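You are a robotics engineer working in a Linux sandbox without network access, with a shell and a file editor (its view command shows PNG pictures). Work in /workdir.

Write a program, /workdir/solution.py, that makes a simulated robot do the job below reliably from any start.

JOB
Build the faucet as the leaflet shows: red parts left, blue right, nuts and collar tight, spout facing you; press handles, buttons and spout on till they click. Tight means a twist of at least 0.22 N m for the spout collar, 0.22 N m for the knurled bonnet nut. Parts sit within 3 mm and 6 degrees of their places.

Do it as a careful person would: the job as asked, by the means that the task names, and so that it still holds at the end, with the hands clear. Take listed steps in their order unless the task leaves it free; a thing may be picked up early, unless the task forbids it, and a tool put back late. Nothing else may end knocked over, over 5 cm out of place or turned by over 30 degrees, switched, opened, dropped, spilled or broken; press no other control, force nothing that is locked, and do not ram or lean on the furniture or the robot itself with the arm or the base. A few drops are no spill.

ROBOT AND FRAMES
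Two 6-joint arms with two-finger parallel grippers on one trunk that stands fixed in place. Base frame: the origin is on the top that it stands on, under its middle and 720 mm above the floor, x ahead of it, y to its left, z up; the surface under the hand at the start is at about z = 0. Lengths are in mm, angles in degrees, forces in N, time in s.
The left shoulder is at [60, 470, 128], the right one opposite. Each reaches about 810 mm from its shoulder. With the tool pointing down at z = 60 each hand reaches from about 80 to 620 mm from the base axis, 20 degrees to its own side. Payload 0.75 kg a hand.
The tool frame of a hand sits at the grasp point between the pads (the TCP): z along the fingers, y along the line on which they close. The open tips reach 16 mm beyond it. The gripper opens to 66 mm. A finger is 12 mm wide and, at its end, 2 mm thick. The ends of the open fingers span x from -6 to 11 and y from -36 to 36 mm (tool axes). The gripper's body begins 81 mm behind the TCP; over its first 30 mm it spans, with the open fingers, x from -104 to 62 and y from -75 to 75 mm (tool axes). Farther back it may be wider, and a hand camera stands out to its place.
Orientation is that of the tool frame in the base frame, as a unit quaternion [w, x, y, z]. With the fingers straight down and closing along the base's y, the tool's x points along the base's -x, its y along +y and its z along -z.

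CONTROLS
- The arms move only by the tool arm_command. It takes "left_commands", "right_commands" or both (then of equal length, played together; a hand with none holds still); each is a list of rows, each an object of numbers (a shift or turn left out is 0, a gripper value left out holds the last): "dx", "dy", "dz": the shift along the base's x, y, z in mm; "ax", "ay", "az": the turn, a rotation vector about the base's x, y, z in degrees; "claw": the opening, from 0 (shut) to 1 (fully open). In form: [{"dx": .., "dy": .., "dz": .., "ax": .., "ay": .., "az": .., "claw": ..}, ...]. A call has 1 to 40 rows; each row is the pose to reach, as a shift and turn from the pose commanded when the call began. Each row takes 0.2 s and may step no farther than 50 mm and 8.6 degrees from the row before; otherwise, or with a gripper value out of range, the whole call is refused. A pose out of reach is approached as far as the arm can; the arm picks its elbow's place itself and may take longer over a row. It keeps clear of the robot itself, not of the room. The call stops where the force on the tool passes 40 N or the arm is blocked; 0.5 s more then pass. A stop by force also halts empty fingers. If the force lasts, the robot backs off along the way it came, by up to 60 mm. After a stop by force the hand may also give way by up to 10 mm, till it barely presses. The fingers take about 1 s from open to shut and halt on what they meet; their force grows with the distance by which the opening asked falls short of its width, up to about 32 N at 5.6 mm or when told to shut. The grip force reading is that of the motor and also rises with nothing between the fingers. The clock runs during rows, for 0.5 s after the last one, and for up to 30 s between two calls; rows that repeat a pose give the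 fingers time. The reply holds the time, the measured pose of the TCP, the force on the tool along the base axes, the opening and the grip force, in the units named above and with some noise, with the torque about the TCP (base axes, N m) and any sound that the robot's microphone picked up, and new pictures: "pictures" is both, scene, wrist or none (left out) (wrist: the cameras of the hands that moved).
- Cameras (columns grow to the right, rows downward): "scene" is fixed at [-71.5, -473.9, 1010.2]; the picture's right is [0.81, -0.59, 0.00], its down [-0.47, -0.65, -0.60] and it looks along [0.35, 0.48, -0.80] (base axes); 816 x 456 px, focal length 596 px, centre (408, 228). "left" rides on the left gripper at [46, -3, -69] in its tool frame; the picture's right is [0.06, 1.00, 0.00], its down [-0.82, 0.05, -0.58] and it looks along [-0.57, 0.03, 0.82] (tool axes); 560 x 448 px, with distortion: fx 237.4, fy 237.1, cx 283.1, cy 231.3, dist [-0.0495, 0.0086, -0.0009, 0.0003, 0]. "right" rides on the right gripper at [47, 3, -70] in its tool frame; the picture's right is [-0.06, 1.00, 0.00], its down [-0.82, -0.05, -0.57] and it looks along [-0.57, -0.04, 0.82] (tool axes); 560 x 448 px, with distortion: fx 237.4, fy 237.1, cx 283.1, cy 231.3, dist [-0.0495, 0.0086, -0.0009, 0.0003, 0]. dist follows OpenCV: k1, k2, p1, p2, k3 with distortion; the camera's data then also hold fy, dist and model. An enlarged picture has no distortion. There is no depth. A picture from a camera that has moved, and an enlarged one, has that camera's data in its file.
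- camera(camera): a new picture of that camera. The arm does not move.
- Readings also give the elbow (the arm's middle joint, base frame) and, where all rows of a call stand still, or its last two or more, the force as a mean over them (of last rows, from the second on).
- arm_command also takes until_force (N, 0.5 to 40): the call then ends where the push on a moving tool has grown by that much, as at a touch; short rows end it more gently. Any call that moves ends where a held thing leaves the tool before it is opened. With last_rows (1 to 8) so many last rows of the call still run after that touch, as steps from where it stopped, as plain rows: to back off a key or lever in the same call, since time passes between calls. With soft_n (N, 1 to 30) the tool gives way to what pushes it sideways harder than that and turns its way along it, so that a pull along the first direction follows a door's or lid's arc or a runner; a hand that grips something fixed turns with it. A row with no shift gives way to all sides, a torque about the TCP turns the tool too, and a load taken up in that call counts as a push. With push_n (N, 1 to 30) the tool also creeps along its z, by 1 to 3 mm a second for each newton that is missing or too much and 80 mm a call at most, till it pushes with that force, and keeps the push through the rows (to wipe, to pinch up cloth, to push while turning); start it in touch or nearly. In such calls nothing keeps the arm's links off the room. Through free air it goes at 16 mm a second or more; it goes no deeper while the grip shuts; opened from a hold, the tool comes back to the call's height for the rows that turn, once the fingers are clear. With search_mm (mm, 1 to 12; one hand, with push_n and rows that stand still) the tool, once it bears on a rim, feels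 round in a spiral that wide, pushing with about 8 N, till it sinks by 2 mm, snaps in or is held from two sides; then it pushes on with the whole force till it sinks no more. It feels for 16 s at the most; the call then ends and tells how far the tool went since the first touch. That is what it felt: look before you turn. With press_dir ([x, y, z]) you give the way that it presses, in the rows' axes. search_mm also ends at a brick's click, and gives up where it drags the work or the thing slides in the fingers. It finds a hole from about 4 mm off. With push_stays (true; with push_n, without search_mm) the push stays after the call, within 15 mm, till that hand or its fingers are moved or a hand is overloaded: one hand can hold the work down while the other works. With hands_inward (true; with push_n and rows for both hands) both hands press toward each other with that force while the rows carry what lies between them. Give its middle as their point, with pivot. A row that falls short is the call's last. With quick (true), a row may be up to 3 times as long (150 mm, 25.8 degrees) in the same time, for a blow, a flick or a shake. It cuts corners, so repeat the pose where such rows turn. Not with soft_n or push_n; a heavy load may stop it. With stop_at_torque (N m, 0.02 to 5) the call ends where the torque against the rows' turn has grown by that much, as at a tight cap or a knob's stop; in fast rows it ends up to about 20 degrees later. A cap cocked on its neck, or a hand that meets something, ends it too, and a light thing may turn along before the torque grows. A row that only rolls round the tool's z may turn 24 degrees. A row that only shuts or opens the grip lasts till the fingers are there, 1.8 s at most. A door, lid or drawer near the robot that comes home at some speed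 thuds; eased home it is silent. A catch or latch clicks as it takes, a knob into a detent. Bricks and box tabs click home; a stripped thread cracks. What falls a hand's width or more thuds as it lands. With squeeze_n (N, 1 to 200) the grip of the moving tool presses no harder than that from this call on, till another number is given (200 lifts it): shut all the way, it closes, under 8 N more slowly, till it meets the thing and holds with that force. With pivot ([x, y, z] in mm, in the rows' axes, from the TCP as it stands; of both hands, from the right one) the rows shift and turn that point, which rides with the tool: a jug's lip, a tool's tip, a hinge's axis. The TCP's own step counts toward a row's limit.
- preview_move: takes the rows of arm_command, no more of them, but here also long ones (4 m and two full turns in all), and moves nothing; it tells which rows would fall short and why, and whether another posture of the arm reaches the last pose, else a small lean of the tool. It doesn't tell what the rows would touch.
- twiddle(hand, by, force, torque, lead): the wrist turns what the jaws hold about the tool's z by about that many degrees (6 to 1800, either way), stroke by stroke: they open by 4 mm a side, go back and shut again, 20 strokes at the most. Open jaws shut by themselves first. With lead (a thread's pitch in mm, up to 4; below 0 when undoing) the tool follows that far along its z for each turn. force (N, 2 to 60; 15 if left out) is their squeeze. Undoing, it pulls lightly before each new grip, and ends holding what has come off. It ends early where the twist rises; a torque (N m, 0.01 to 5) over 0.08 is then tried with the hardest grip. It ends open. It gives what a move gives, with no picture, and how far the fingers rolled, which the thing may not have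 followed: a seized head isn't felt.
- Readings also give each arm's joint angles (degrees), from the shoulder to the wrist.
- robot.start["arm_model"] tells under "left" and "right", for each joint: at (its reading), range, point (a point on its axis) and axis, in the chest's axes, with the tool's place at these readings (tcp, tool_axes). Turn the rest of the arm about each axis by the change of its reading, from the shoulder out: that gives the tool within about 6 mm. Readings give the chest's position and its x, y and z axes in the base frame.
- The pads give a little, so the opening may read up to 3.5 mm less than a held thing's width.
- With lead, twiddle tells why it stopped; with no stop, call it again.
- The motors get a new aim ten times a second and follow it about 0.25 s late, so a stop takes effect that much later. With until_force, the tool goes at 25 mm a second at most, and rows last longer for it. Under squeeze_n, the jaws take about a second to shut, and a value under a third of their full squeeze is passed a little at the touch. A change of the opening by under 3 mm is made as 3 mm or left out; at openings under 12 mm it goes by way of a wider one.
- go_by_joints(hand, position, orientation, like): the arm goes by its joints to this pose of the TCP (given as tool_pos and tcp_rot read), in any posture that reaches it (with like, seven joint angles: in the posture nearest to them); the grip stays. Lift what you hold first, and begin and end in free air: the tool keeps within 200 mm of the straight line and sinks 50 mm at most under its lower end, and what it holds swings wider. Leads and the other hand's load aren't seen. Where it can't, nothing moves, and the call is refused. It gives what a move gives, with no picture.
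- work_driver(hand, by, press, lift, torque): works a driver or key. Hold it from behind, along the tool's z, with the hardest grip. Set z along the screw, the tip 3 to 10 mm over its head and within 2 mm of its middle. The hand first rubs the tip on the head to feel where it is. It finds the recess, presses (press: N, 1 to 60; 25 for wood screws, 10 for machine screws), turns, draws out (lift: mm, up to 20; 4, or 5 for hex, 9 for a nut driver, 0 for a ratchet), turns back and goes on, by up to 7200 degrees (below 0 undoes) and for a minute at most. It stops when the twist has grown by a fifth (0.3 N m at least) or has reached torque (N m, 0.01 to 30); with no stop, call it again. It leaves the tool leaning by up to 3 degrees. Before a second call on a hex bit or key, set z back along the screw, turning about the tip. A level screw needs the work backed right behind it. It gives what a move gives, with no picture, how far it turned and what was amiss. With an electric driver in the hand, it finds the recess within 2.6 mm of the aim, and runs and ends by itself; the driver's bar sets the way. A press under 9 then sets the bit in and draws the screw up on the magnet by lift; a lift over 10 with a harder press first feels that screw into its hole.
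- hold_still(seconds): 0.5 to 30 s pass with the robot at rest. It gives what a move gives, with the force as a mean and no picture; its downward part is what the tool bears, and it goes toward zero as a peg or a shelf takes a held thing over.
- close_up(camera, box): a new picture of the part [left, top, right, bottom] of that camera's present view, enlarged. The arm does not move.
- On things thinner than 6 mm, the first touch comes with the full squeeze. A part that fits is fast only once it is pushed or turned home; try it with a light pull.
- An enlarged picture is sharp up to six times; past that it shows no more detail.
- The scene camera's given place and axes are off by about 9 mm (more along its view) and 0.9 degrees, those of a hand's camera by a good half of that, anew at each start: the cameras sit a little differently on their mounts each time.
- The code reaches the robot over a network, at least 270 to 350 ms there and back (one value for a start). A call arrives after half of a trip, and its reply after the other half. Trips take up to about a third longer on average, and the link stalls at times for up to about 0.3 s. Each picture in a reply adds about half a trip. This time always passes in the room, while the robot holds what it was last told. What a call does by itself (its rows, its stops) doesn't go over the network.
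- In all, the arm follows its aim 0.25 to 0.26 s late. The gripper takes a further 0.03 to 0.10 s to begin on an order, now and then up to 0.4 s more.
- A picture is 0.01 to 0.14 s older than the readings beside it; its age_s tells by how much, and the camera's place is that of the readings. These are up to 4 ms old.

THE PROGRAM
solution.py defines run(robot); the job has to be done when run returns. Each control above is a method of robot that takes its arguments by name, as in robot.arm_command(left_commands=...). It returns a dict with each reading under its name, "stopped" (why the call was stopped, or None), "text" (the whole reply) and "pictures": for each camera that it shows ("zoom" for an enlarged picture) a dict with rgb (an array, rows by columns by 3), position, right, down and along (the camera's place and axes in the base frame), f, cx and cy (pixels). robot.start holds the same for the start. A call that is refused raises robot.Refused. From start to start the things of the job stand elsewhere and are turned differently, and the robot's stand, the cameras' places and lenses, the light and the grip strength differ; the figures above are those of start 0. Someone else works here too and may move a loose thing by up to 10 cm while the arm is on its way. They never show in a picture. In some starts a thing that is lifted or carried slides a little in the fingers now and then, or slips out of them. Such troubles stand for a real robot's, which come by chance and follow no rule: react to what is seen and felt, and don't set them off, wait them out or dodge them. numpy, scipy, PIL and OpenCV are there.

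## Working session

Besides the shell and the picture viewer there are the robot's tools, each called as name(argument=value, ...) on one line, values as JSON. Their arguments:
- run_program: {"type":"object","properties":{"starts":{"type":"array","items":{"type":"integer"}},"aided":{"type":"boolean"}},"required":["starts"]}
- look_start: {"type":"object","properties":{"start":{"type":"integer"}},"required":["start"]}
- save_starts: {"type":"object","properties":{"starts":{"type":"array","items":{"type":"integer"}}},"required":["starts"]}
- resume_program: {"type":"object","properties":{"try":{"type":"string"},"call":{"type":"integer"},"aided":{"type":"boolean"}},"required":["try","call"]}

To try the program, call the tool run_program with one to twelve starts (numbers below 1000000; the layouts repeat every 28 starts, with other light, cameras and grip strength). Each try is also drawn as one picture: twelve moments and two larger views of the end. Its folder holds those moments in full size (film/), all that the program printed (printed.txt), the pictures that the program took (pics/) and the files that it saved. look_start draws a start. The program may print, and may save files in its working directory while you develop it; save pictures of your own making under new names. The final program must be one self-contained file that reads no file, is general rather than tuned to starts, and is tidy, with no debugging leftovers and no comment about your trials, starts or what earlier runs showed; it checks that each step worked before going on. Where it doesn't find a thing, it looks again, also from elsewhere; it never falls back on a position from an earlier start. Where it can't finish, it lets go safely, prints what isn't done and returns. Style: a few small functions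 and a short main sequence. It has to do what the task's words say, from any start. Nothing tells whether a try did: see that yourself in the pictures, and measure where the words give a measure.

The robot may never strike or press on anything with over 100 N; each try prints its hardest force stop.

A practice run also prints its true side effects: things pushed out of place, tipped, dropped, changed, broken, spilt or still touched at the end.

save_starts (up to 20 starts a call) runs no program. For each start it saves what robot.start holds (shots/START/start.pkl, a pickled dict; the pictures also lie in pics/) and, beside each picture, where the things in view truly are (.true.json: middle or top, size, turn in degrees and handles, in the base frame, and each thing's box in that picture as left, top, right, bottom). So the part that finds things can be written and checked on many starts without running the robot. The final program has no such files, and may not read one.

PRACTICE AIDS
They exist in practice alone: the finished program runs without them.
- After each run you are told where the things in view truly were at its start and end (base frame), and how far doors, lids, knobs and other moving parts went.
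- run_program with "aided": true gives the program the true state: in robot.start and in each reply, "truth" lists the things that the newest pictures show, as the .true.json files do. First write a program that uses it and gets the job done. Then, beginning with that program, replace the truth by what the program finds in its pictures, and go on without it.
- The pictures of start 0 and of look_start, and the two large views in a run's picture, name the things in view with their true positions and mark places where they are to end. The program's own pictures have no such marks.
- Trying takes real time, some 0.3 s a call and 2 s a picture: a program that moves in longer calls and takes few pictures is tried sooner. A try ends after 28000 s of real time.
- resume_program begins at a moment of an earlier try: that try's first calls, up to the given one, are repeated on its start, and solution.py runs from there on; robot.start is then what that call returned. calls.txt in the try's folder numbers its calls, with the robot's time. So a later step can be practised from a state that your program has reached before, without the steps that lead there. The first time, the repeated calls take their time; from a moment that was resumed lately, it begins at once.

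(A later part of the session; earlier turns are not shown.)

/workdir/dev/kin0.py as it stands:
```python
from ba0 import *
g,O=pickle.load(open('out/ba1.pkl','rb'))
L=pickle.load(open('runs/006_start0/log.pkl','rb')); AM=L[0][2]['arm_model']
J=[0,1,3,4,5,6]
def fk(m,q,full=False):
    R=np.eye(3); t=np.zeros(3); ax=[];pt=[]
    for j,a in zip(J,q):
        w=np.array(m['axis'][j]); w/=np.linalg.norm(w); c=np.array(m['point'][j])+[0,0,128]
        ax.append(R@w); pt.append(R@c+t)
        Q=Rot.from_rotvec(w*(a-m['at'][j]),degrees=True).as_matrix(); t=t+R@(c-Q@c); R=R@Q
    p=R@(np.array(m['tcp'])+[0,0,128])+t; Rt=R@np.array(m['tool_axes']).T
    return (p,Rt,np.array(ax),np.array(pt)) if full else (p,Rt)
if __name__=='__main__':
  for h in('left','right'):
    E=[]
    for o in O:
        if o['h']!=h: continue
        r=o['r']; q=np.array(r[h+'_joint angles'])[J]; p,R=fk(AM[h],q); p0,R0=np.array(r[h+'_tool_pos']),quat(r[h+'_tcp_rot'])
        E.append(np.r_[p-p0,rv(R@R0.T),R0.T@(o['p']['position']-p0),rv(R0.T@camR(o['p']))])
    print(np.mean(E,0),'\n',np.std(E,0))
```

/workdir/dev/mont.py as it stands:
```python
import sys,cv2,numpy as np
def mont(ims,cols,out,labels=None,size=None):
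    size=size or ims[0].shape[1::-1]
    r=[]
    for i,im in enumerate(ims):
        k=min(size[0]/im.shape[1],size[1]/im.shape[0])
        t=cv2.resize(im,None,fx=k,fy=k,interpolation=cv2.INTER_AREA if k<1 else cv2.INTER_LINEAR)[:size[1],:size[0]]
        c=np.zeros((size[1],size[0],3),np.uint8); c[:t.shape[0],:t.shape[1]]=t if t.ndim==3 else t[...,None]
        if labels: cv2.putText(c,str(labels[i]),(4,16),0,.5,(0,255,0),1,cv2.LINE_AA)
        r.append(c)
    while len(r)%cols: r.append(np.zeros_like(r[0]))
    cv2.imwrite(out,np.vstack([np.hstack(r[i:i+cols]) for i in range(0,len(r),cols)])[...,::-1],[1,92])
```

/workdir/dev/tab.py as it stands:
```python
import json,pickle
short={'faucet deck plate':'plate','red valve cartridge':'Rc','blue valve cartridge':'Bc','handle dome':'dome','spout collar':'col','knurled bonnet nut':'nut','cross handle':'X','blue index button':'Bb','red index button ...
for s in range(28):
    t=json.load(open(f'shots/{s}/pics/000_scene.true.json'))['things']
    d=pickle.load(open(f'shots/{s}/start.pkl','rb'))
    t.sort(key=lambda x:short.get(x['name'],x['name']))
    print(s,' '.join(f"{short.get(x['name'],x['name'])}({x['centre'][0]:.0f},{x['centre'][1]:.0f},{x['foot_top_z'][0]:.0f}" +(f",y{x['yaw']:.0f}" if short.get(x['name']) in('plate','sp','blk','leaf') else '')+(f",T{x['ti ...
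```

```bash
cd /workdir; cat dev/ba0.py; echo ------; cat dev/kin2.py; echo -----; cat dev/fing.py; echo ----; python3 dev/tab.py | head -70
```

```text
import sys; sys.path.insert(0,'/workdir/dev')
from lib0 import *; from mont import mont
from scipy.optimize import least_squares
from scipy.ndimage import map_coordinates, gaussian_filter1d
np.set_printoptions(precision=2,suppress=True,linewidth=170)
G0=dict(sp=101,hs=27,hc=41,rs=11.3,rc=9,lx=-46,ly=100,lw=8,ll=20,W=60,Ln=170,ros=13.3,roc=13.3)
def circ(c,r,n,sgn=1):
    a=np.arange(n)*2*np.pi/n; u=np.c_[np.cos(a),np.sin(a),0*a]
    return np.array(c)+r*u,u*sgn
def rect(cx,cy,a,b,step,m=2):
    P=[];N=[]
    for s in(1,-1):
        t=np.linspace(-1,1,step[1])*(b-m); P.append(np.c_[cx+s*a+0*t,cy+t,0*t]); N.append(np.tile([s,0,0],(len(t),1)))
        t=np.linspace(-1,1,step[0])*(a-m); P.append(np.c_[cx+t,cy+s*b+0*t,0*t]); N.append(np.tile([0,s,0],(len(t),1)))
    return np.vstack(P),np.vstack(N)
def model(g):
    # points, outward normal, channel (value is higher INSIDE, i.e. against the normal)
    C=[]
    C.append((*rect(g['lx'],g['ly'],g['lw'],g['ll'],(6,14)),0))
    C.append((*rect(g['lx'],-g['ly'],g['lw'],g['ll'],(6,14)),1))
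    for y,h,r,ro in((g['sp'],g['hs'],g['rs'],g['ros']),(0,g['hc'],g['rc'],g['roc']),(-g['sp'],g['hs'],g['rs'],g['ros'])):
        C.append((*circ([0,y,h],r,32,-1),2))
    C.append((*rect(0,0,g['W'],g['Ln'],(14,36),6),3))
    return np.vstack([c[0] for c in C]),np.vstack([c[1] for c in C]).astype(float),np.concatenate([[c[2]]*len(c[0]) for c in C])
CH=np.array([[1,-.5,-.5],[-1,0,1],[.5,.5,0],[-1,0,1]])
def pr(p,R,t,X):
    Y=(X-t)@R; x=Y[:,:2]/np.maximum(Y[:,2:],1)
    if 'dist' in p:
        k=p['dist']; r2=np.minimum((x**2).sum(1,keepdims=True),4)
        x=x*(1+k[0]*r2+k[1]*r2*r2)+np.c_[2*k[2]*x[:,0]*x[:,1]+k[3]*(r2[:,0]+2*x[:,0]**2),k[2]*(r2[:,0]+2*x[:,1]**2)+2*k[3]*x[:,0]*x[:,1]]
    return x*[p['f'],p.get('fy',p['f'])]+[p['cx'],p['cy']]
def measure(p,R,t,g,rng,mask):
    P,N,ch=model(g); u=pr(p,R,t,P)
    T=np.cross([0,0,1],N); tt=pr(p,R,t,P+T*.1)-u; n=np.c_[tt[:,1],-tt[:,0]]; n/=np.linalg.norm(n,axis=1,keepdims=True)+1e-9
    n*=np.sign(((pr(p,R,t,P+N*.1)-u)*n).sum(1))[:,None]
    s=np.arange(-rng-2,rng+2.01,.5); xy=u[:,None]+n[:,None]*s[None,:,None]
    im=p['rgb'].astype(np.float32); xf=xy.astype(np.float32)
    v=(cv2.remap(im,xf[...,0],xf[...,1],cv2.INTER_LINEAR)*CH[ch][:,None]).sum(2)
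    ok=cv2.remap(mask,xf[...,0],xf[...,1],cv2.INTER_NEAREST).min(1)>0
    d=-gaussian_filter1d(v,1.6,axis=1,order=1)*2
    i=np.argmax(d[:,4:-4]*(1-.3*(s[4:-4]/rng)**2),1)+4; a=np.arange(len(i))
    y0,y1,y2=d[a,i-1],d[a,i],d[a,i+1]
    off=s[i]+.5*np.clip(.5*(y0-y2)/np.minimum(y0-2*y1+y2,-1e-6),-1,1)
    ok&=y1>np.array([10,10,12,4])[ch]
    ok&=~((ch==3)&(((t-P)*N).sum(1)>-5))
    return u+n*off[:,None],n,ok
def pose(x,R0,t0): return Rot.from_rotvec(x[:3],degrees=True).as_matrix()@R0,t0+x[3:6]
def fit(p,R,t,g,mask,rngs=(12,8,5,3,2)):
    P=model(g)[0]
    for rng in rngs:
        m,n,ok=measure(p,R,t,g,rng,mask)
        if ok.sum()<20: return R,t,0,9
        f=lambda x:np.r_[((pr(p,*pose(x,R,t),P[ok])-m[ok])*n[ok]).sum(1),x[:3]*.1,x[3:]*.03]
        r=least_squares(f,np.zeros(6),loss='cauchy',f_scale=rng/4); R,t=pose(r.x,R,t)
    return R,t,(abs(r.fun[:-6])<.7).sum(),np.median(abs(r.fun[:-6]))
def coarse(p,R,t,g,mask):
    P,N,ch=model(g); best=None
    im=cv2.GaussianBlur(p['rgb'].astype(np.float32),(0,0),2)
    gr=[np.dstack([cv2.Sobel(im@c.astype(np.float32),-1,1,0),cv2.Sobel(im@c.astype(np.float32),-1,0,1)])*(mask>0)[...,None] for c in CH]
    gr=np.array(gr); C=[]
    for a in np.arange(-7,7.1,.6):
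      for b in np.arange(-7,7.1,.6):
        for c in (-3,0,3):
          R1=R@Rot.from_rotvec([a,b,c],degrees=True).as_matrix(); u=pr(p,R1,t,P); n=pr(p,R1,t,P+N*.1)-u; n/=np.linalg.norm(n,axis=1,keepdims=True)+1e-9
          x=np.clip(np.round(u).astype(int),0,[559,447])
          C.append((np.clip(-(gr[ch,x[:,1],x[:,0]]*n).sum(1),0,60).sum(),R1))
    C.sort(key=lambda c:-c[0])
    return C[0][1],t
def handmask(pics):
    m=np.median([p['rgb'].max(2) for p in pics],0)>70
    m=cv2.erode(m.astype(np.uint8),np.ones((7,7))); m[:2]=0;m[-2:]=0;m[:,:2]=0;m[:,-2:]=0
    return m
def draw(p,R,t,g):
    im=p['rgb'].copy()
    for u in pr(p,R,t,model(g)[0]):
        if abs(u).max()<2000: cv2.circle(im,tuple(int(x) for x in np.round(u*16)),12,(0,255,0),-1,cv2.LINE_AA,4)
    return im
if __name__=='__main__':
    L=pickle.load(open('runs/006_start0/log.pkl','rb')); c=np.array([287.,60,40]); out=[]
    for h in('left','right'):
        rs=[r for t,k,r in L if t=='cal_'+h]; mask=handmask([r['pictures'][h] for r in rs])
        for r in rs:
            p=r['pictures'][h]; R0,t0=camR(p),p['position']-c
            R,t=coarse(p,R0,t0,G0,mask); R,t,n,e=fit(p,R,t,G0,mask)
            out.append(dict(h=h,r=r,p=p,R=R,t=t,n=n,e=e,mask=mask))
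            print(h,n,round(e,2),rv(R@R0.T),t-t0)
    pickle.dump(out,open('out/ba0.pkl','wb'))
    mont([draw(o['p'],o['R'],o['t'],G0) for o in out[::8]],3,'out/a.jpg')
------
from kin0 import *
def ik(m,p,R,q):
    for _ in range(4):
        p1,R1,ax,pt=fk(m,q,True)
        Jm=np.c_[np.cross(ax,p1-pt)*np.pi/180,ax].T
        q=q+np.linalg.solve(Jm,np.r_[p-p1,rv(R@R1.T)])
    return q
def grav(m,q):
    p,R,ax,pt=fk(m,q,True); ms=[(.5*(pt[1]+pt[2]),.8,2),(.5*(pt[2]+pt[4]),.75,3),(p-110*R[:,2],.8,6)]
    return np.array([sum(np.cross(c-pt[j],[0,0,-9.8e-3*w])@ax[j] for c,w,k in ms if j<k) for j in range(6)])
P=model(g)[0]; rows=[]
D={}
for h in('left','right'):
    d=[]; prev=None
    for t,k,r in L:
        if h+'_joint angles' not in r: continue
        q=np.array(r[h+'_joint angles'])[J]
        for o in O:
            if o['h']==h and o['r']['time']==r['time']: d.append((o,q,np.array(r[h+'_tool_pos']),quat(r[h+'_tcp_rot']),np.sign(q-prev)))
        prev=q
    Rc=Rot.from_matrix([x[3].T@camR(x[0]['p']) for x in d]).mean().as_matrix(); tc=np.mean([x[3].T@(x[0]['p']['position']-x[2]) for x in d],0)
    D[h]=(Rc,tc,[])
    for o,q,p0,R0,sg in d:
        m,n,ok=o['m']; f=lambda x:((pr(o['p'],*pose(x,o['R'],o['t']),P[ok])-m[ok])*n[ok]).sum(1)
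        r0=f(np.zeros(6)); Jc=np.array([(f(e*.01)-r0)/.01 for e in np.eye(6)]).T/np.sqrt(1+(r0/.4)**2)[:,None]
        W=np.linalg.cholesky(Jc.T@Jc).T/1.0
        q=ik(AM[h],p0,camR(o['p'])@Rc.T,q)
        D[h][2].append((o,q,W,grav(AM[h],q),sg,np.array(o['r'][h+'_moment']),np.array(o['r'][h+'_force'])))
def solve(use):
    NB=42
    def un(x): return x[:4],x[4:].reshape(2,-1)
    def f(x,raw=False):
        s,A=un(x); res=[]; Rs=Rz(s[3]); c=np.array([287.,60,40])+s[:3]
        for a,h in zip(A,D):
            Rc,tc,d=D[h]
            for o,q,W,t,sg,_,_ in d:
                dq=a[:6]+('grav' in use)*a[12:18]*t+('scale' in use)*a[18:24]*(q-np.array([0,20,60,0,90,0]))/57.3+('sgn' in use)*a[24:30]*np.tanh(t/.05)+('dir' in use)*a[36:42]*sg
                p,R=fk(AM[h],q+dq); p=p+('base' in use)*a[30:33]
                R1=Rs.T@R@Rot.from_rotvec(a[6:9],degrees=True).as_matrix()@Rc; t1=Rs.T@(p+R@(tc+a[9:12])-c)
                e=np.r_[rv(R1@o['R'].T),t1-o['t']]
                res.append(np.r_[R1@(o['R'].T@(-o['t']))+t1,e[:3]] if raw else W@e)
        return np.array(res) if raw else np.r_[np.concatenate(res),x*pri]
    pri=np.r_[[.05,.05,.05,.1],np.tile(np.r_[[.4]*6,[1.5]*3,[.25]*3,[1.]*30],2)]
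    x=np.zeros(4+2*NB)
    for it in range(3):
        r=f(x); Jx=np.array([(f(x+e*.01)-r)/.01 for e in np.eye(len(x))]).T if it<2 else Jx
        x=x-np.linalg.lstsq(Jx,r,rcond=None)[0]
    s,A=un(x); E=f(x,True)
    print(use,'chi',np.sqrt((f(x)**2).mean()),'slab',s,'\n rms',np.sqrt((E**2).mean(0)),'mad',np.median(abs(E),0))
    for a in A: print('  off',a[:6],'cam',a[6:12],*[f'{k} {a[i:j]}' for k,i,j in(('grav',12,18),('scale',18,24),('sgn',24,30),('base',30,33),('dir',36,42)) if k in use])
    return E
if __name__=='__main__':
    for use in ([],['grav'],['grav','dir'],['grav','sgn'],['grav','base','scale','sgn','dir']): E=solve(use)
-----
from ba0 import *
L=pickle.load(open('runs/010_start0/log.pkl','rb'))
W=[r['left_grip_width'] for t,k,r in L if t=='claw'][:4]; Z=[r['pictures']['zoom'] for t,k,r in L if t=='fing'][:4]; Fp=[r['pictures']['left'] for t,k,r in L if t=='claw'][:4]
Rc=Rot.from_rotvec([-28.06,-26.44,83.66],degrees=True).as_matrix(); Rc=Rot.from_rotvec([-.29,-.36,-.15],degrees=True).as_matrix()@Rc
def seg(x,w):
    xa,xb,t,xc,yc,xd,yd=x[:7]; P=[];T=[]
    for s in(1,-1):
        A=np.array([xa,s*w/2,16]);B=np.array([xb,s*w/2,16]);A2=np.array([xa,s*(w/2+t),16]);C=np.array([xc,s*(w/2+yc),-14]);D=np.array([xd,s*(w/2+yd),-4])
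        for a,b,n in((D,A2,12),(A2,A,2),(A,B,8),(B,C,14)):
            k=np.linspace(.15,.85,n)[:,None] if n>2 else np.array([[.4],[.6]]); P.append(a+(b-a)*k); T.append(np.tile((b-a)*s,(n,1)))
    return np.vstack(P),np.vstack(T)
def meas(p,t,x,w,rng):
    P,T=seg(x,w); u=pr(p,Rc,t,P); tt=pr(p,Rc,t,P+T*.01)-u; n=-np.c_[tt[:,1],-tt[:,0]]; n/=np.linalg.norm(n,axis=1,keepdims=True)
    s=np.arange(-rng-2,rng+2.01,.5); xy=(u[:,None]+n[:,None]*s[None,:,None]).astype(np.float32)
    v=cv2.remap(p['rgb'].astype(np.float32).mean(2),xy[...,0],xy[...,1],1); d=gaussian_filter1d(v,1.6,axis=1,order=1)
    i=np.argmax(d[:,4:-4],1)+4; a=np.arange(len(i)); y0,y1,y2=d[a,i-1],d[a,i],d[a,i+1]
    off=s[i]+.5*np.clip(.5*(y0-y2)/np.minimum(y0-2*y1+y2,-1e-6),-1,1)
    return u+n*off[:,None],n,y1>2
x=np.array([9.4,-.4,1.4,-12.7,0,16,18,0.65,-82.])
for rng in(8,5,3,3):
    t=lambda x:np.array([52.1,x[7],x[8]])
    M=[meas(p,t(x),x,w,rng) for p,w in zip(Z,W)]
    r=least_squares(lambda y:np.concatenate([((pr(p,Rc,t(y),seg(y,w)[0])-m)*n).sum(1)[ok] for p,w,(m,n,ok) in zip(Z,W,M)]+[(y-x)*.3]),x,loss='cauchy',f_scale=rng/4); x=r.x
    print(x,np.median(abs(r.fun)),len(r.fun))
ims=[]
for p,w in ((Z[0],W[0]),(Z[2],W[2])):
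    im=p['rgb'].copy()
    for u in pr(p,Rc,t(x),seg(x,w)[0]): cv2.circle(im,tuple(int(x) for x in np.round(u*16)),20,(0,255,0),-1,cv2.LINE_AA,4)
    ims.append(im)
mont(ims,2,'out/a.jpg')
# pixel convention: shift between the full and the enlarged picture
for tag,(a,z) in enumerate(zip(Fp,Z)):
    H,Wd=z['rgb'].shape[:2]; uu,vv=np.meshgrid(np.arange(Wd),np.arange(H)); X=np.c_[(uu.ravel()-z['cx'])/z['f'],(vv.ravel()-z['cy'])/z['f'],np.ones(H*Wd)]*100
    m=pr(a,np.eye(3),np.zeros(3),X).reshape(H,Wd,2).astype(np.float32); w=cv2.remap(a['rgb'],m[...,0],m[...,1],cv2.INTER_CUBIC)
    k=z['f']/a['f']; A=np.eye(2,3,dtype=np.float32)
    cv2.findTransformECC(cv2.GaussianBlur(z['rgb'][...,0],(0,0),k*.7).astype(np.float32),w[...,0].astype(np.float32),A,cv2.MOTION_AFFINE,(3,100,1e-6))
    print(tag,round(k,2),(A[:,:2]-np.eye(2)).ravel()*1000,A@[280,222,1]-[280,222],H,Wd)
----
0 Bb(451,-247,0) Bc(179,49,0) Rc(285,-239,12) X(514,-337,0) X(170,-38,0) blk(275,-236,0,y-121) col(446,408,0) dome(17,174,0) dome(42,336,0) leaf(617,107,0,y-92) nut(410,571,0) nut(295,464,0) plate(337,312,0,y7) sp(318,-328,10,y-31,T2)
1 Bb(166,-591,0) Bc(188,-376,0) Rb(411,-276,0)* Rc(171,-252,0) X(488,-489,0) X(267,-626,0) blk(310,-391,0,y-94) col(429,24,0) dome(126,229,0) dome(157,65,0) leaf(583,-7,0,y-87) nut(336,145,0) nut(414,200,0) plate(339,391,0,y-3) sp(391,-453,10,y-4,T2)
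2 Bb(131,-268,0) Bc(356,-435,0) Rb(256,-334,0) Rc(141,-65,0) X(39,-290,0) X(372,-106,0) blk(294,-241,0,y-81) col(376,147,0)* dome(109,-8,0) dome(495,430,0) leaf(542,38,0,y-90) nut(297,416,0) nut(388,362,0) plate(86,259,0,y168) sp(387,-282,10,y9,T2)
3 Bc(191,-542,0) Rc(381,-338,0) X(207,-671,0) X(301,-674,0) blk(347,-540,0,y-88) col(364,185,0) dome(78,-196,0) dome(147,59,0) leaf(578,-190,0,y-91) nut(238,176,0) nut(486,265,0) plate(391,-118,0,y-97) sp(434,-593,10,y2,T2)
4 Bb(161,-265,0) Bc(360,-254,0) Rb(453,-412,0) Rc(168,-352,0) X(443,-750,0) X(127,-635,0) blk(380,-529,0,y-99) col(452,35,0) dome(259,122,0) dome(441,-190,0) leaf(607,-195,0,y-91) nut(98,161,0) nut(384,177,0) plate(261,-8,0,y-10) sp(455,-598,10,y-9,T2)
5 Bb(350,52,0) Bc(426,-229,0) Rb(305,-367,0) Rc(218,-248,0) X(77,-91,0) X(391,-18,0) blk(262,-181,0,y-88) col(453,463,0) dome(358,474,0) dome(392,173,0) nut(225,470,0) nut(303,605,0) plate(63,209,0,y-112) sp(348,-235,10,y2,T2)
6 Bc(286,-418,0) Rb(480,-172,0)* Rc(152,-172,0) X(452,-66,0) X(196,-357,0) blk(317,-218,0,y-88) col(558,352,0) dome(450,55,0) dome(161,198,0) nut(220,464,0) nut(383,451,0) plate(328,343,0,y-1) sp(405,-271,10,y2,T2)
7 Bb(163,-360,0) Bc(229,-396,0) Rb(456,-182,0) Rc(283,-397,0) X(93,-260,0) X(434,-58,0) blk(320,-210,0,y-90) col(484,322,0) dome(422,129,0) dome(216,572,0) leaf(624,102,0,y-90) nut(238,498,0) nut(510,384,0) plate(257,357,0,y11) sp(405,-266,10,y0,T2)
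8 Bb(488,-354,0) Bc(287,-404,0) Rb(177,-407,0)* Rc(449,-288,0) X(480,-511,0) X(405,-32,0)* blk(274,-311,0,y-88) col(519,308,0) dome(453,115,0) dome(61,130,0) leaf(615,0,0,y-89) nut(146,303,0) nut(450,376,0)* plate(338,230,0,y-180) sp(360,-364,10,y2,T2)
9 Bb(426,-390,0) Bc(293,-372,0) Rb(202,-135,0) Rc(357,-131,0) X(32,-191,0) X(493,-201,0) blk(315,-225,0,y-85) col(387,483,0) dome(271,554,0) dome(446,388,0) leaf(623,102,0,y-90) nut(210,444,0) nut(472,541,0) plate(276,284,0,y6) sp(404,-274,10,y5,T2)
10 Bb(149,-343,0)* Bc(466,-370,0) Rb(289,-225,0)* Rc(399,-124,0) X(258,-420,0) X(336,-519,0) blk(321,-308,0,y-89) col(429,271,0) dome(405,77,0) dome(389,-39,0)* leaf(587,-106,0,y-84) nut(190,430,0) nut(375,358,0) plate(230,282,0,y-178) sp(407,-363,10,y1,T2)
11 Bb(318,-232,0) Bc(386,-335,0) Rb(339,-189,0) Rc(425,-326,0) X(170,-636,0) X(76,-284,0) blk(294,-462,0,y-80) col(386,229,0) dome(105,280,0) dome(109,-22,0) leaf(566,-251,0,y-90) nut(53,130,0) nut(218,157,0) plate(329,41,0,y-11) sp(387,-503,10,y10,T2)
12 Bb(360,-530,0)* Bc(298,-597,0) Rb(389,-503,0,T180)* Rc(220,-464,-4,T90) X(113,-309,0) X(451,-633,0) blk(368,-411,0,y-79) col(405,194,0) dome(494,288,0) dome(118,229,0) leaf(558,-47,0,y-92) nut(300,278,0) nut(242,372,0) plate(226,105,0,y5) sp(462,-449,10,y11,T2)
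13 Bb(210,-578,0) Bc(232,-438,0) Rb(242,-707,0) Rc(188,-331,0) X(324,-663,0) blk(320,-510,0,y-90) col(480,169,0) dome(275,121,0) dome(125,-138,0) leaf(558,-297,0,y-91) nut(209,272,0) nut(391,201,0) plate(301,42,0,y-1) sp(405,-566,10,y0,T2)
14 Bb(261,-235,0) Bc(155,-200,0) Rb(417,25,12) Rc(189,-147,0) X(383,-549,0) X(441,-152,0) blk(366,-339,0,y-80) col(257,240,0) dome(466,437,0) dome(34,298,0) leaf(625,-116,0,y-91) nut(206,378,0) nut(395,313,0) plate(436,73,0,y-89) sp(459,-380,10,y10,T2)
15 Bb(403,-187,0)* Bc(169,-102,0) Rb(149,-150,0)* Rc(143,-348,0) X(366,-495,0) X(495,-304,0) blk(311,-311,0,y-94) col(454,253,0) dome(99,156,0) dome(497,397,0) leaf(609,10,0,y-90) nut(298,423,0) nut(287,266,0) plate(415,38,0,y99) sp(392,-372,10,y-4,T2)
16 Bb(476,-361,0) Bc(487,-223,0) Rb(170,-146,0) Rc(181,-495,0) X(411,-125,0) X(263,-482,0) blk(269,-363,0,y-90) col(472,9,0) dome(349,130,0) dome(149,-71,0) leaf(622,-72,0,y-90) nut(247,364,0) nut(350,203,0) plate(147,170,0,y69) sp(354,-418,10,y0,T2)
17 Bb(342,-583,0) Bc(424,-239,0) Rb(379,-625,0) Rc(144,-568,0) X(211,-607,0) X(485,-425,0) blk(319,-445,0,y-90) col(431,154,0)* dome(309,227,0) dome(406,-152,0) leaf(611,-120,0,y-90) nut(183,201,0) nut(521,192,0) plate(347,60,0,y-1) sp(404,-500,10,y0,T2)
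18 Bb(147,-568,0)* Bc(192,-379,0) Rb(387,-304,0) Rc(331,-434,0) X(453,-393,0) blk(302,-545,0,y-106) col(473,78,0) dome(452,-97,0) dome(463,188,0) leaf(613,-250,0,y-88) nut(217,275,0) nut(292,224,0) plate(278,60,0,y-134) sp(368,-622,10,y-16,T2)
19 Bb(459,-411,0) Bc(446,-238,0) Rb(145,-306,0) Rc(257,-504,0) X(94,-119,0) X(537,-296,0) blk(307,-327,0,y-91) col(385,280,0) dome(506,318,0) dome(101,150,0) leaf(600,6,0,y-96) nut(312,325,0) nut(244,442,0) plate(415,82,0,y95) sp(390,-385,10,y-1,T2)
20 Bb(159,-88,0) Bc(456,-163,0) Rb(288,-69,-4,T90) Rc(302,-231,0) X(182,-280,0) X(299,-400,0) col(435,435,0) dome(373,157,0) dome(210,658,0) leaf(546,141,0,y-95) nut(215,486,0) nut(335,511,0) plate(235,317,0,y-4) sp(369,-193,10,y3,T2)
21 Bb(322,-229,0)* Bc(314,-406,0) Rb(468,-29,0) Rc(135,18,0) X(397,-492,0) X(238,-515,0) blk(320,-310,0,y-90) col(508,327,0) dome(407,-43,0) dome(64,132,0) leaf(626,6,0,y-91) nut(116,348,0) nut(221,410,0) plate(368,204,0,y-17) sp(405,-366,10,y0,T2)
22 Bb(282,-324,0) Bc(221,-605,0) Rb(403,-320,0) Rc(169,-549,0) X(176,-151,0) X(327,-634,0) blk(356,-419,0,y-82) col(448,206,0) dome(309,137,0) dome(271,259,0) leaf(599,-97,0,y-97) nut(123,202,0) nut(245,388,0) plate(421,-8,0,y-88) sp(448,-462,10,y8,T2)
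23 Bb(316,-342,0) Bc(409,-367,0) Rb(440,38,0) Rc(408,-31,0) X(217,-317,0) X(559,-257,0) blk(273,-211,0,y-89) col(388,432,0) dome(362,554,0) dome(115,135,0) leaf(595,57,0,y-91) nut(213,475,0) nut(298,435,0) plate(353,322,0,y0) sp(359,-265,10,y1,T2)
24 Bb(269,-441,0) Bc(181,-519,0) Rb(474,-264,0) Rc(281,-551,0)* X(136,-133,0) X(124,-324,0) blk(347,-348,0,y-91) col(539,278,0) dome(114,301,0) dome(426,-66,0) leaf(602,-83,0,y-91) nut(266,278,0) nut(377,351,0) plate(299,167,0,y165) sp(432,-405,10,y-1,T2)
25 Bb(265,-641,0) Bc(326,-538,0) Rb(150,-155,0) Rc(188,-226,0) X(355,-651,0) X(73,-227,0) blk(348,-434,0,y-94) col(499,94,0) dome(402,-221,0) dome(67,130,0) nut(174,152,0) nut(216,225,0) plate(292,36,0,y-12) sp(429,-496,10,y-4,T2)
26 Bb(321,-491,0) Bc(454,-236,0) Rb(349,-319,12) Rc(199,-115,0) X(248,-490,0) X(78,-126,0) blk(323,-352,0,y-94) col(540,248,0)* dome(176,216,0) dome(268,239,0) leaf(613,-40,0,y-90) nut(337,378,0) nut(340,471,0) plate(426,179,0,y90) sp(404,-414,10,y-4,T2)
27 Bb(504,-477,0) Bc(275,-563,0) Rc(361,-296,0) X(129,-631,0) X(336,-754,0) blk(323,-496,0,y-89) col(444,31,0) dome(117,-78,0) dome(163,11,0) leaf(564,-221,0,y-89) nut(243,248,0) nut(344,124,0) plate(426,225,0,y-91) sp(408,-551,10,y1,T2)
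```

View /workdir/start0/pics/000_scene.png

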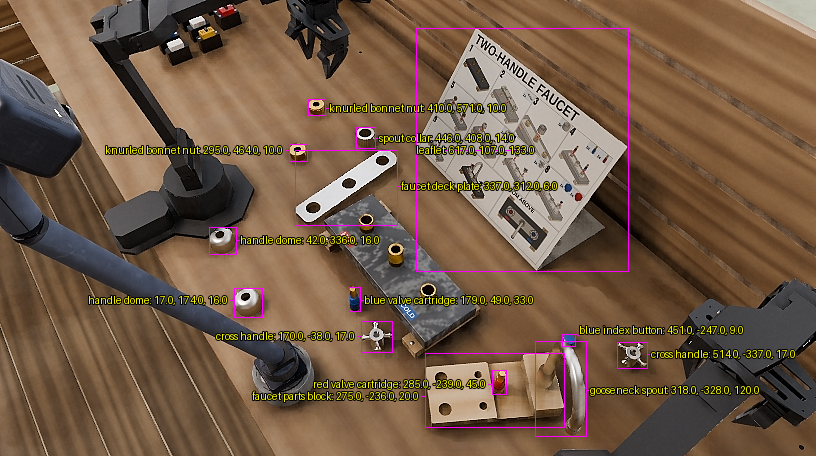

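```bash
cd /workdir; ls start0/pics shots/0 shots/0/pics runs/011_start0 runs/011_start0/pics | head -60; cat shots/0/pics/*scene.true.json | head -60; python3 -c "
import pickle
s=pickle.load(open('shots/0/start.pkl','rb'))
print(s.keys()); print(s['arm_model']); print(s['text'])"
```

```text
runs/011_start0:
calls.txt
film
film.png
log.pkl
pics
printed.txt
solution.py

runs/011_start0/pics:
000_left.json
000_left.png
000_right.json
000_right.png
000_scene.json
000_scene.png
004_zoom.json
004_zoom.png
006_zoom.json
006_zoom.png
010_zoom.json
010_zoom.png
013_zoom.json
013_zoom.png
019_zoom.json
019_zoom.png
024_zoom.json
024_zoom.png
029_zoom.json
029_zoom.png

shots/0:
pics
start.pkl

shots/0/pics:
000_left.json
000_left.png
000_left.true.json
000_right.json
000_right.png
000_right.true.json
000_scene.json
000_scene.png
000_scene.true.json

start0/pics:
000_left.json
000_left.png
000_right.json
000_right.png
000_scene.json
000_scene.png
{"time_s": 0.0, "things": [{"name": "faucet deck plate", "centre": [337.0, 312.0, 6.0], "size": [270.0, 56.0, 12.0], "yaw": 7.0, "tilt": 0, "foot_top_z": [0.0, 12.0], "box": [295, 150, 397, 225]}, {"name": "red valve cartridge", "centre": [285.0, -239.0, 45.0], "size": [20.0, 20.0, 66.0], "yaw": -23.0, "tilt": 0, "foot_top_z": [12.0, 78.0], "box": [492, 370, 506, 394]}, {"name": "handle dome", "centre": [17.0, 174.0, 16.0], "size": [49.0, 49.0, 32.0], "yaw": -166.0, "tilt": 0, "foot_top_z": [0.0, 32.0], "box": [234, 288, 262, 317]}, {"name": "blue valve cartridge", "centre": [179.0, 49.0, 33.0], "size": [20.0, 20.0, 66.0], "yaw": -166.0, "tilt": 0, "foot_top_z": [0.0, 66.0], "box": [349, 287, 360, 311]}, {"name": "handle dome", "centre": [42.0, 336.0, 16.0], "size": [49.0, 49.0, 32.0], "yaw": 7.0, "tilt": 0, "foot_top_z": [0.0, 32.0],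 "box": [209, 227, 236, 254]}, {"name": "spout collar", "centre": [446.0, 408.0, 14.0], "size": [42.0, 42.0, 28.0], "yaw": -158.0, "tilt": 0, "foot_top_z": [0.0, 28.0], "box": [356, 127, 375, 148]}, {"name": "knurled bonnet nut", "centre": [410.0, 571.0, 10.0], "size": [38.0, 38.0, 19.0], "yaw": 143.0, "tilt": 0, "foot_top_z": [0.0, 19.0], "box": [308, 99, 325, 115]}, {"name": "cross handle", "centre": [514.0, -337.0, 17.0], "size": [58.0, 58.0, 34.0], "yaw": -85.0, "tilt": 0, "foot_top_z": [0.0, 34.0], "box": [617, 342, 647, 368]}, {"name": "knurled bonnet nut", "centre": [295.0, 464.0, 10.0], "size": [38.0, 38.0, 19.0], "yaw": -134.0, "tilt": 0, "foot_top_z": [0.0, 19.0], "box": [289, 144, 307, 161]}, {"name": "cross handle", "centre": [170.0, -38.0, 17.0], "size": [58.0, 58.0, 34.0], "yaw": 60.0, "tilt": 0, "foot_top_z": [0.0, 34.0], "box": [361, 321, 392, 352]}, {"name": "blue index button", "centre": [451.0, -247.0, 9.0], "size": [21.0, 21.0, 18.0], "yaw": -62.0, "tilt": 0, "foot_top_z": [0.0, 19.0], "box": [562, 334, 575, 346]}, {"name": "gooseneck spout", "centre": [318.0, -328.0, 120.0], "size": [28.0, 135.0, 217.0], "yaw": -31.0, "tilt": 2, "foot_top_z": [10.0, 230.0], "box": [535, 341, 586, 436]}, {"name": "faucet parts block", "centre": [275.0, -236.0, 20.0], "size": [100.0, 220.0, 39.0], "yaw": -121.0, "tilt": 0, "foot_top_z": [0.0, 39.0], "box": [425, 353, 564, 427]}, {"name": "leaflet", "centre": [617.0, 107.0, 133.0], "size": [420.0, 193.0, 265.0], "yaw": -92.0, "tilt": 0, "foot_top_z": [0.0, 265.0], "box": [416, 28, 628, 271]}]}dict_keys(['stopped', 'text', 'time', 'left_tool_pos', 'left_tcp_rot', 'left_force', 'left_moment', 'left_grip_width', 'left_grasp_force', 'left_joint angles', 'left_elbow', 'right_tool_pos', 'right_tcp_rot', 'right_force', 'right_moment',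 'right_grip_width', 'right_grasp_force', 'right_joint angles', 'right_elbow', 'chest position', 'chest axes', 'pictures', 'arm_model'])
{'left': {'at': [20.32, -10.17, 0.0, 86.82, -0.06, 104.14, 20.23], 'range': [[-175.0, 175.0], [-104.0, 70.0], [0.0, 0.0], [2.0, 178.0], [-175.0, 175.0], [-105.0, 126.0], [-175.0, 175.0]], 'point': [[60.0, 470.0, -48.0], [60.0, 470.0, 0.0], [60.0, 470.0, 0.0], [65.3, 468.0, 305.8], [247.8, 400.5, 352.0], [339.0, 366.7, 375.2], [337.7, 367.3, 270.4]], 'axis': [[0.0, 0.0, -1.0], [0.3472, 0.9378, 0.0], [0.0, 0.0, 0.0], [0.3472, 0.9378, 0.0], [-0.9124, 0.3378, -0.2311], [0.347, 0.9379, 0.0011], [0.0125, -0.0058, 0.9999]], 'slides': [False, False, False, False, False, False, False], 'tcp': [336.6, 367.9, 175.4], 'tool_axes': [[-0.9999, 0.0005, 0.0117], [0.0005, 1.0, 0.0058], [-0.0117, 0.0058, -0.9999]]}, 'right': {'at': [0.13, -2.3, 0.0, 79.32, -0.04, 103.85, 0.09], 'range': [[-175.0, 175.0], [-104.0, 70.0], [0.0, 0.0], [2.0, 178.0], [-175.0, 175.0], [-105.0, 126.0], [-175.0, 175.0]], 'point': [[60.0, -470.0, -48.0], [60.0, -470.0, 0.0], [60.0, -470.0, 0.0], [107.5, -469.9, 302.2], [302.4, -469.5, 347.1], [399.8, -469.2, 369.6], [398.2, -469.3, 264.8]], 'axis': [[0.0, 0.0, 1.0], [-0.0023, 1.0, 0.0], [0.0, 0.0, 0.0], [-0.0023, 1.0, 0.0], [0.9745, 0.0022, 0.2246], [-0.0021, 1.0, -0.0007], [-0.0152, -0.0007, -0.9999]], 'slides': [False, False, False, False, False, False, False], 'tcp': [396.9, -469.4, 169.8], 'tool_axes': [[-0.9999, 0.0003, 0.0144], [0.0003, 1.0, -0.0007], [-0.0144, -0.0007, -0.9999]]}}
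time: 0.0
left_tool_pos: [336.4, 368.0, 303.4]
left_tcp_rot: [-0.006, 0.0, 1.0, 0.003]
left_force: [0.0, 0.2, 0.1]
left_moment: [0.02, 0.0, -0.01]
left_grip_width: 65.9
left_grasp_force: 0.0
left_joint angles: [20.3, -10.2, 0.0, 86.8, -0.1, 104.1, 20.2]
left_elbow: [65.1, 468.1, 434.2]
right_tool_pos: [396.8, -469.4, 297.8]
right_tcp_rot: [-0.007, 0.0, 1.0, 0.0]
right_force: [-0.4, -0.3, -0.2]
right_moment: [0.0, -0.02, -0.04]
right_grip_width: 65.9
right_grasp_force: 0.0
right_joint angles: [0.1, -2.3, 0.0, 79.3, 0.0, 103.8, 0.1]
right_elbow: [106.9, -470.0, 430.1]
chest position: [-0.0, 0.0, 128.0]
chest axes: [[1.0, 0.0, 0.0], [0.0, 1.0, 0.0], [0.0, 0.0, 1.0]]
```

```bash
cd /workdir; ls out runs/005_start0/pics runs/010_start0/pics | head -90; python3 - <<'E'
import sys; sys.path.insert(0,'dev')
import pickle
from mont import mont
for n in ('005','010','011'):
    L=pickle.load(open(f'runs/{n}_start0/log.pkl','rb'))
    ims=[];lab=[]
    for i,(t,k,r) in enumerate(L):
        for c,p in r.get('pictures',{}).items():
            if t!='start': ims.append(p['rgb']); lab.append(f'{i} {t} {c}')
    print(n,len(ims))
    mont(ims,4,f'out/m{n}.jpg',lab,(420,336))
E
```

```text
out:
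a.jpg
b.jpg
ba0.pkl
ba1.pkl
m0.jpg
m12.jpg
m18.jpg
m24.jpg
m6.jpg

runs/005_start0/pics:
000_left.json
000_left.png
000_right.json
000_right.png
000_scene.json
000_scene.png
003_left.json
003_left.png
004_zoom.json
004_zoom.png
008_left.json
008_left.png
009_zoom.json
009_zoom.png
013_left.json
013_left.png
014_zoom.json
014_zoom.png
019_left.json
019_left.png
020_zoom.json
020_zoom.png
025_left.json
025_left.png
026_zoom.json
026_zoom.png
030_left.json
030_left.png
031_zoom.json
031_zoom.png
036_left.json
036_left.png
037_zoom.json
037_zoom.png
041_left.json
041_left.png
042_zoom.json
042_zoom.png
048_right.json
048_right.png
049_zoom.json
049_zoom.png

runs/010_start0/pics:
000_left.json
000_left.png
000_right.json
000_right.png
000_scene.json
000_scene.png
002_left.json
002_left.png
003_zoom.json
003_zoom.png
004_left.json
004_left.png
006_zoom.json
006_zoom.png
007_left.json
007_left.png
008_zoom.json
008_zoom.png
009_left.json
009_left.png
011_zoom.json
011_zoom.png
012_left.json
012_left.png
013_zoom.json
013_zoom.png
020_left.json
020_left.png
021_zoom.json
021_zoom.png
026_left.json
026_left.png
027_zoom.json
027_zoom.png
005 18
010 22
011 7
```

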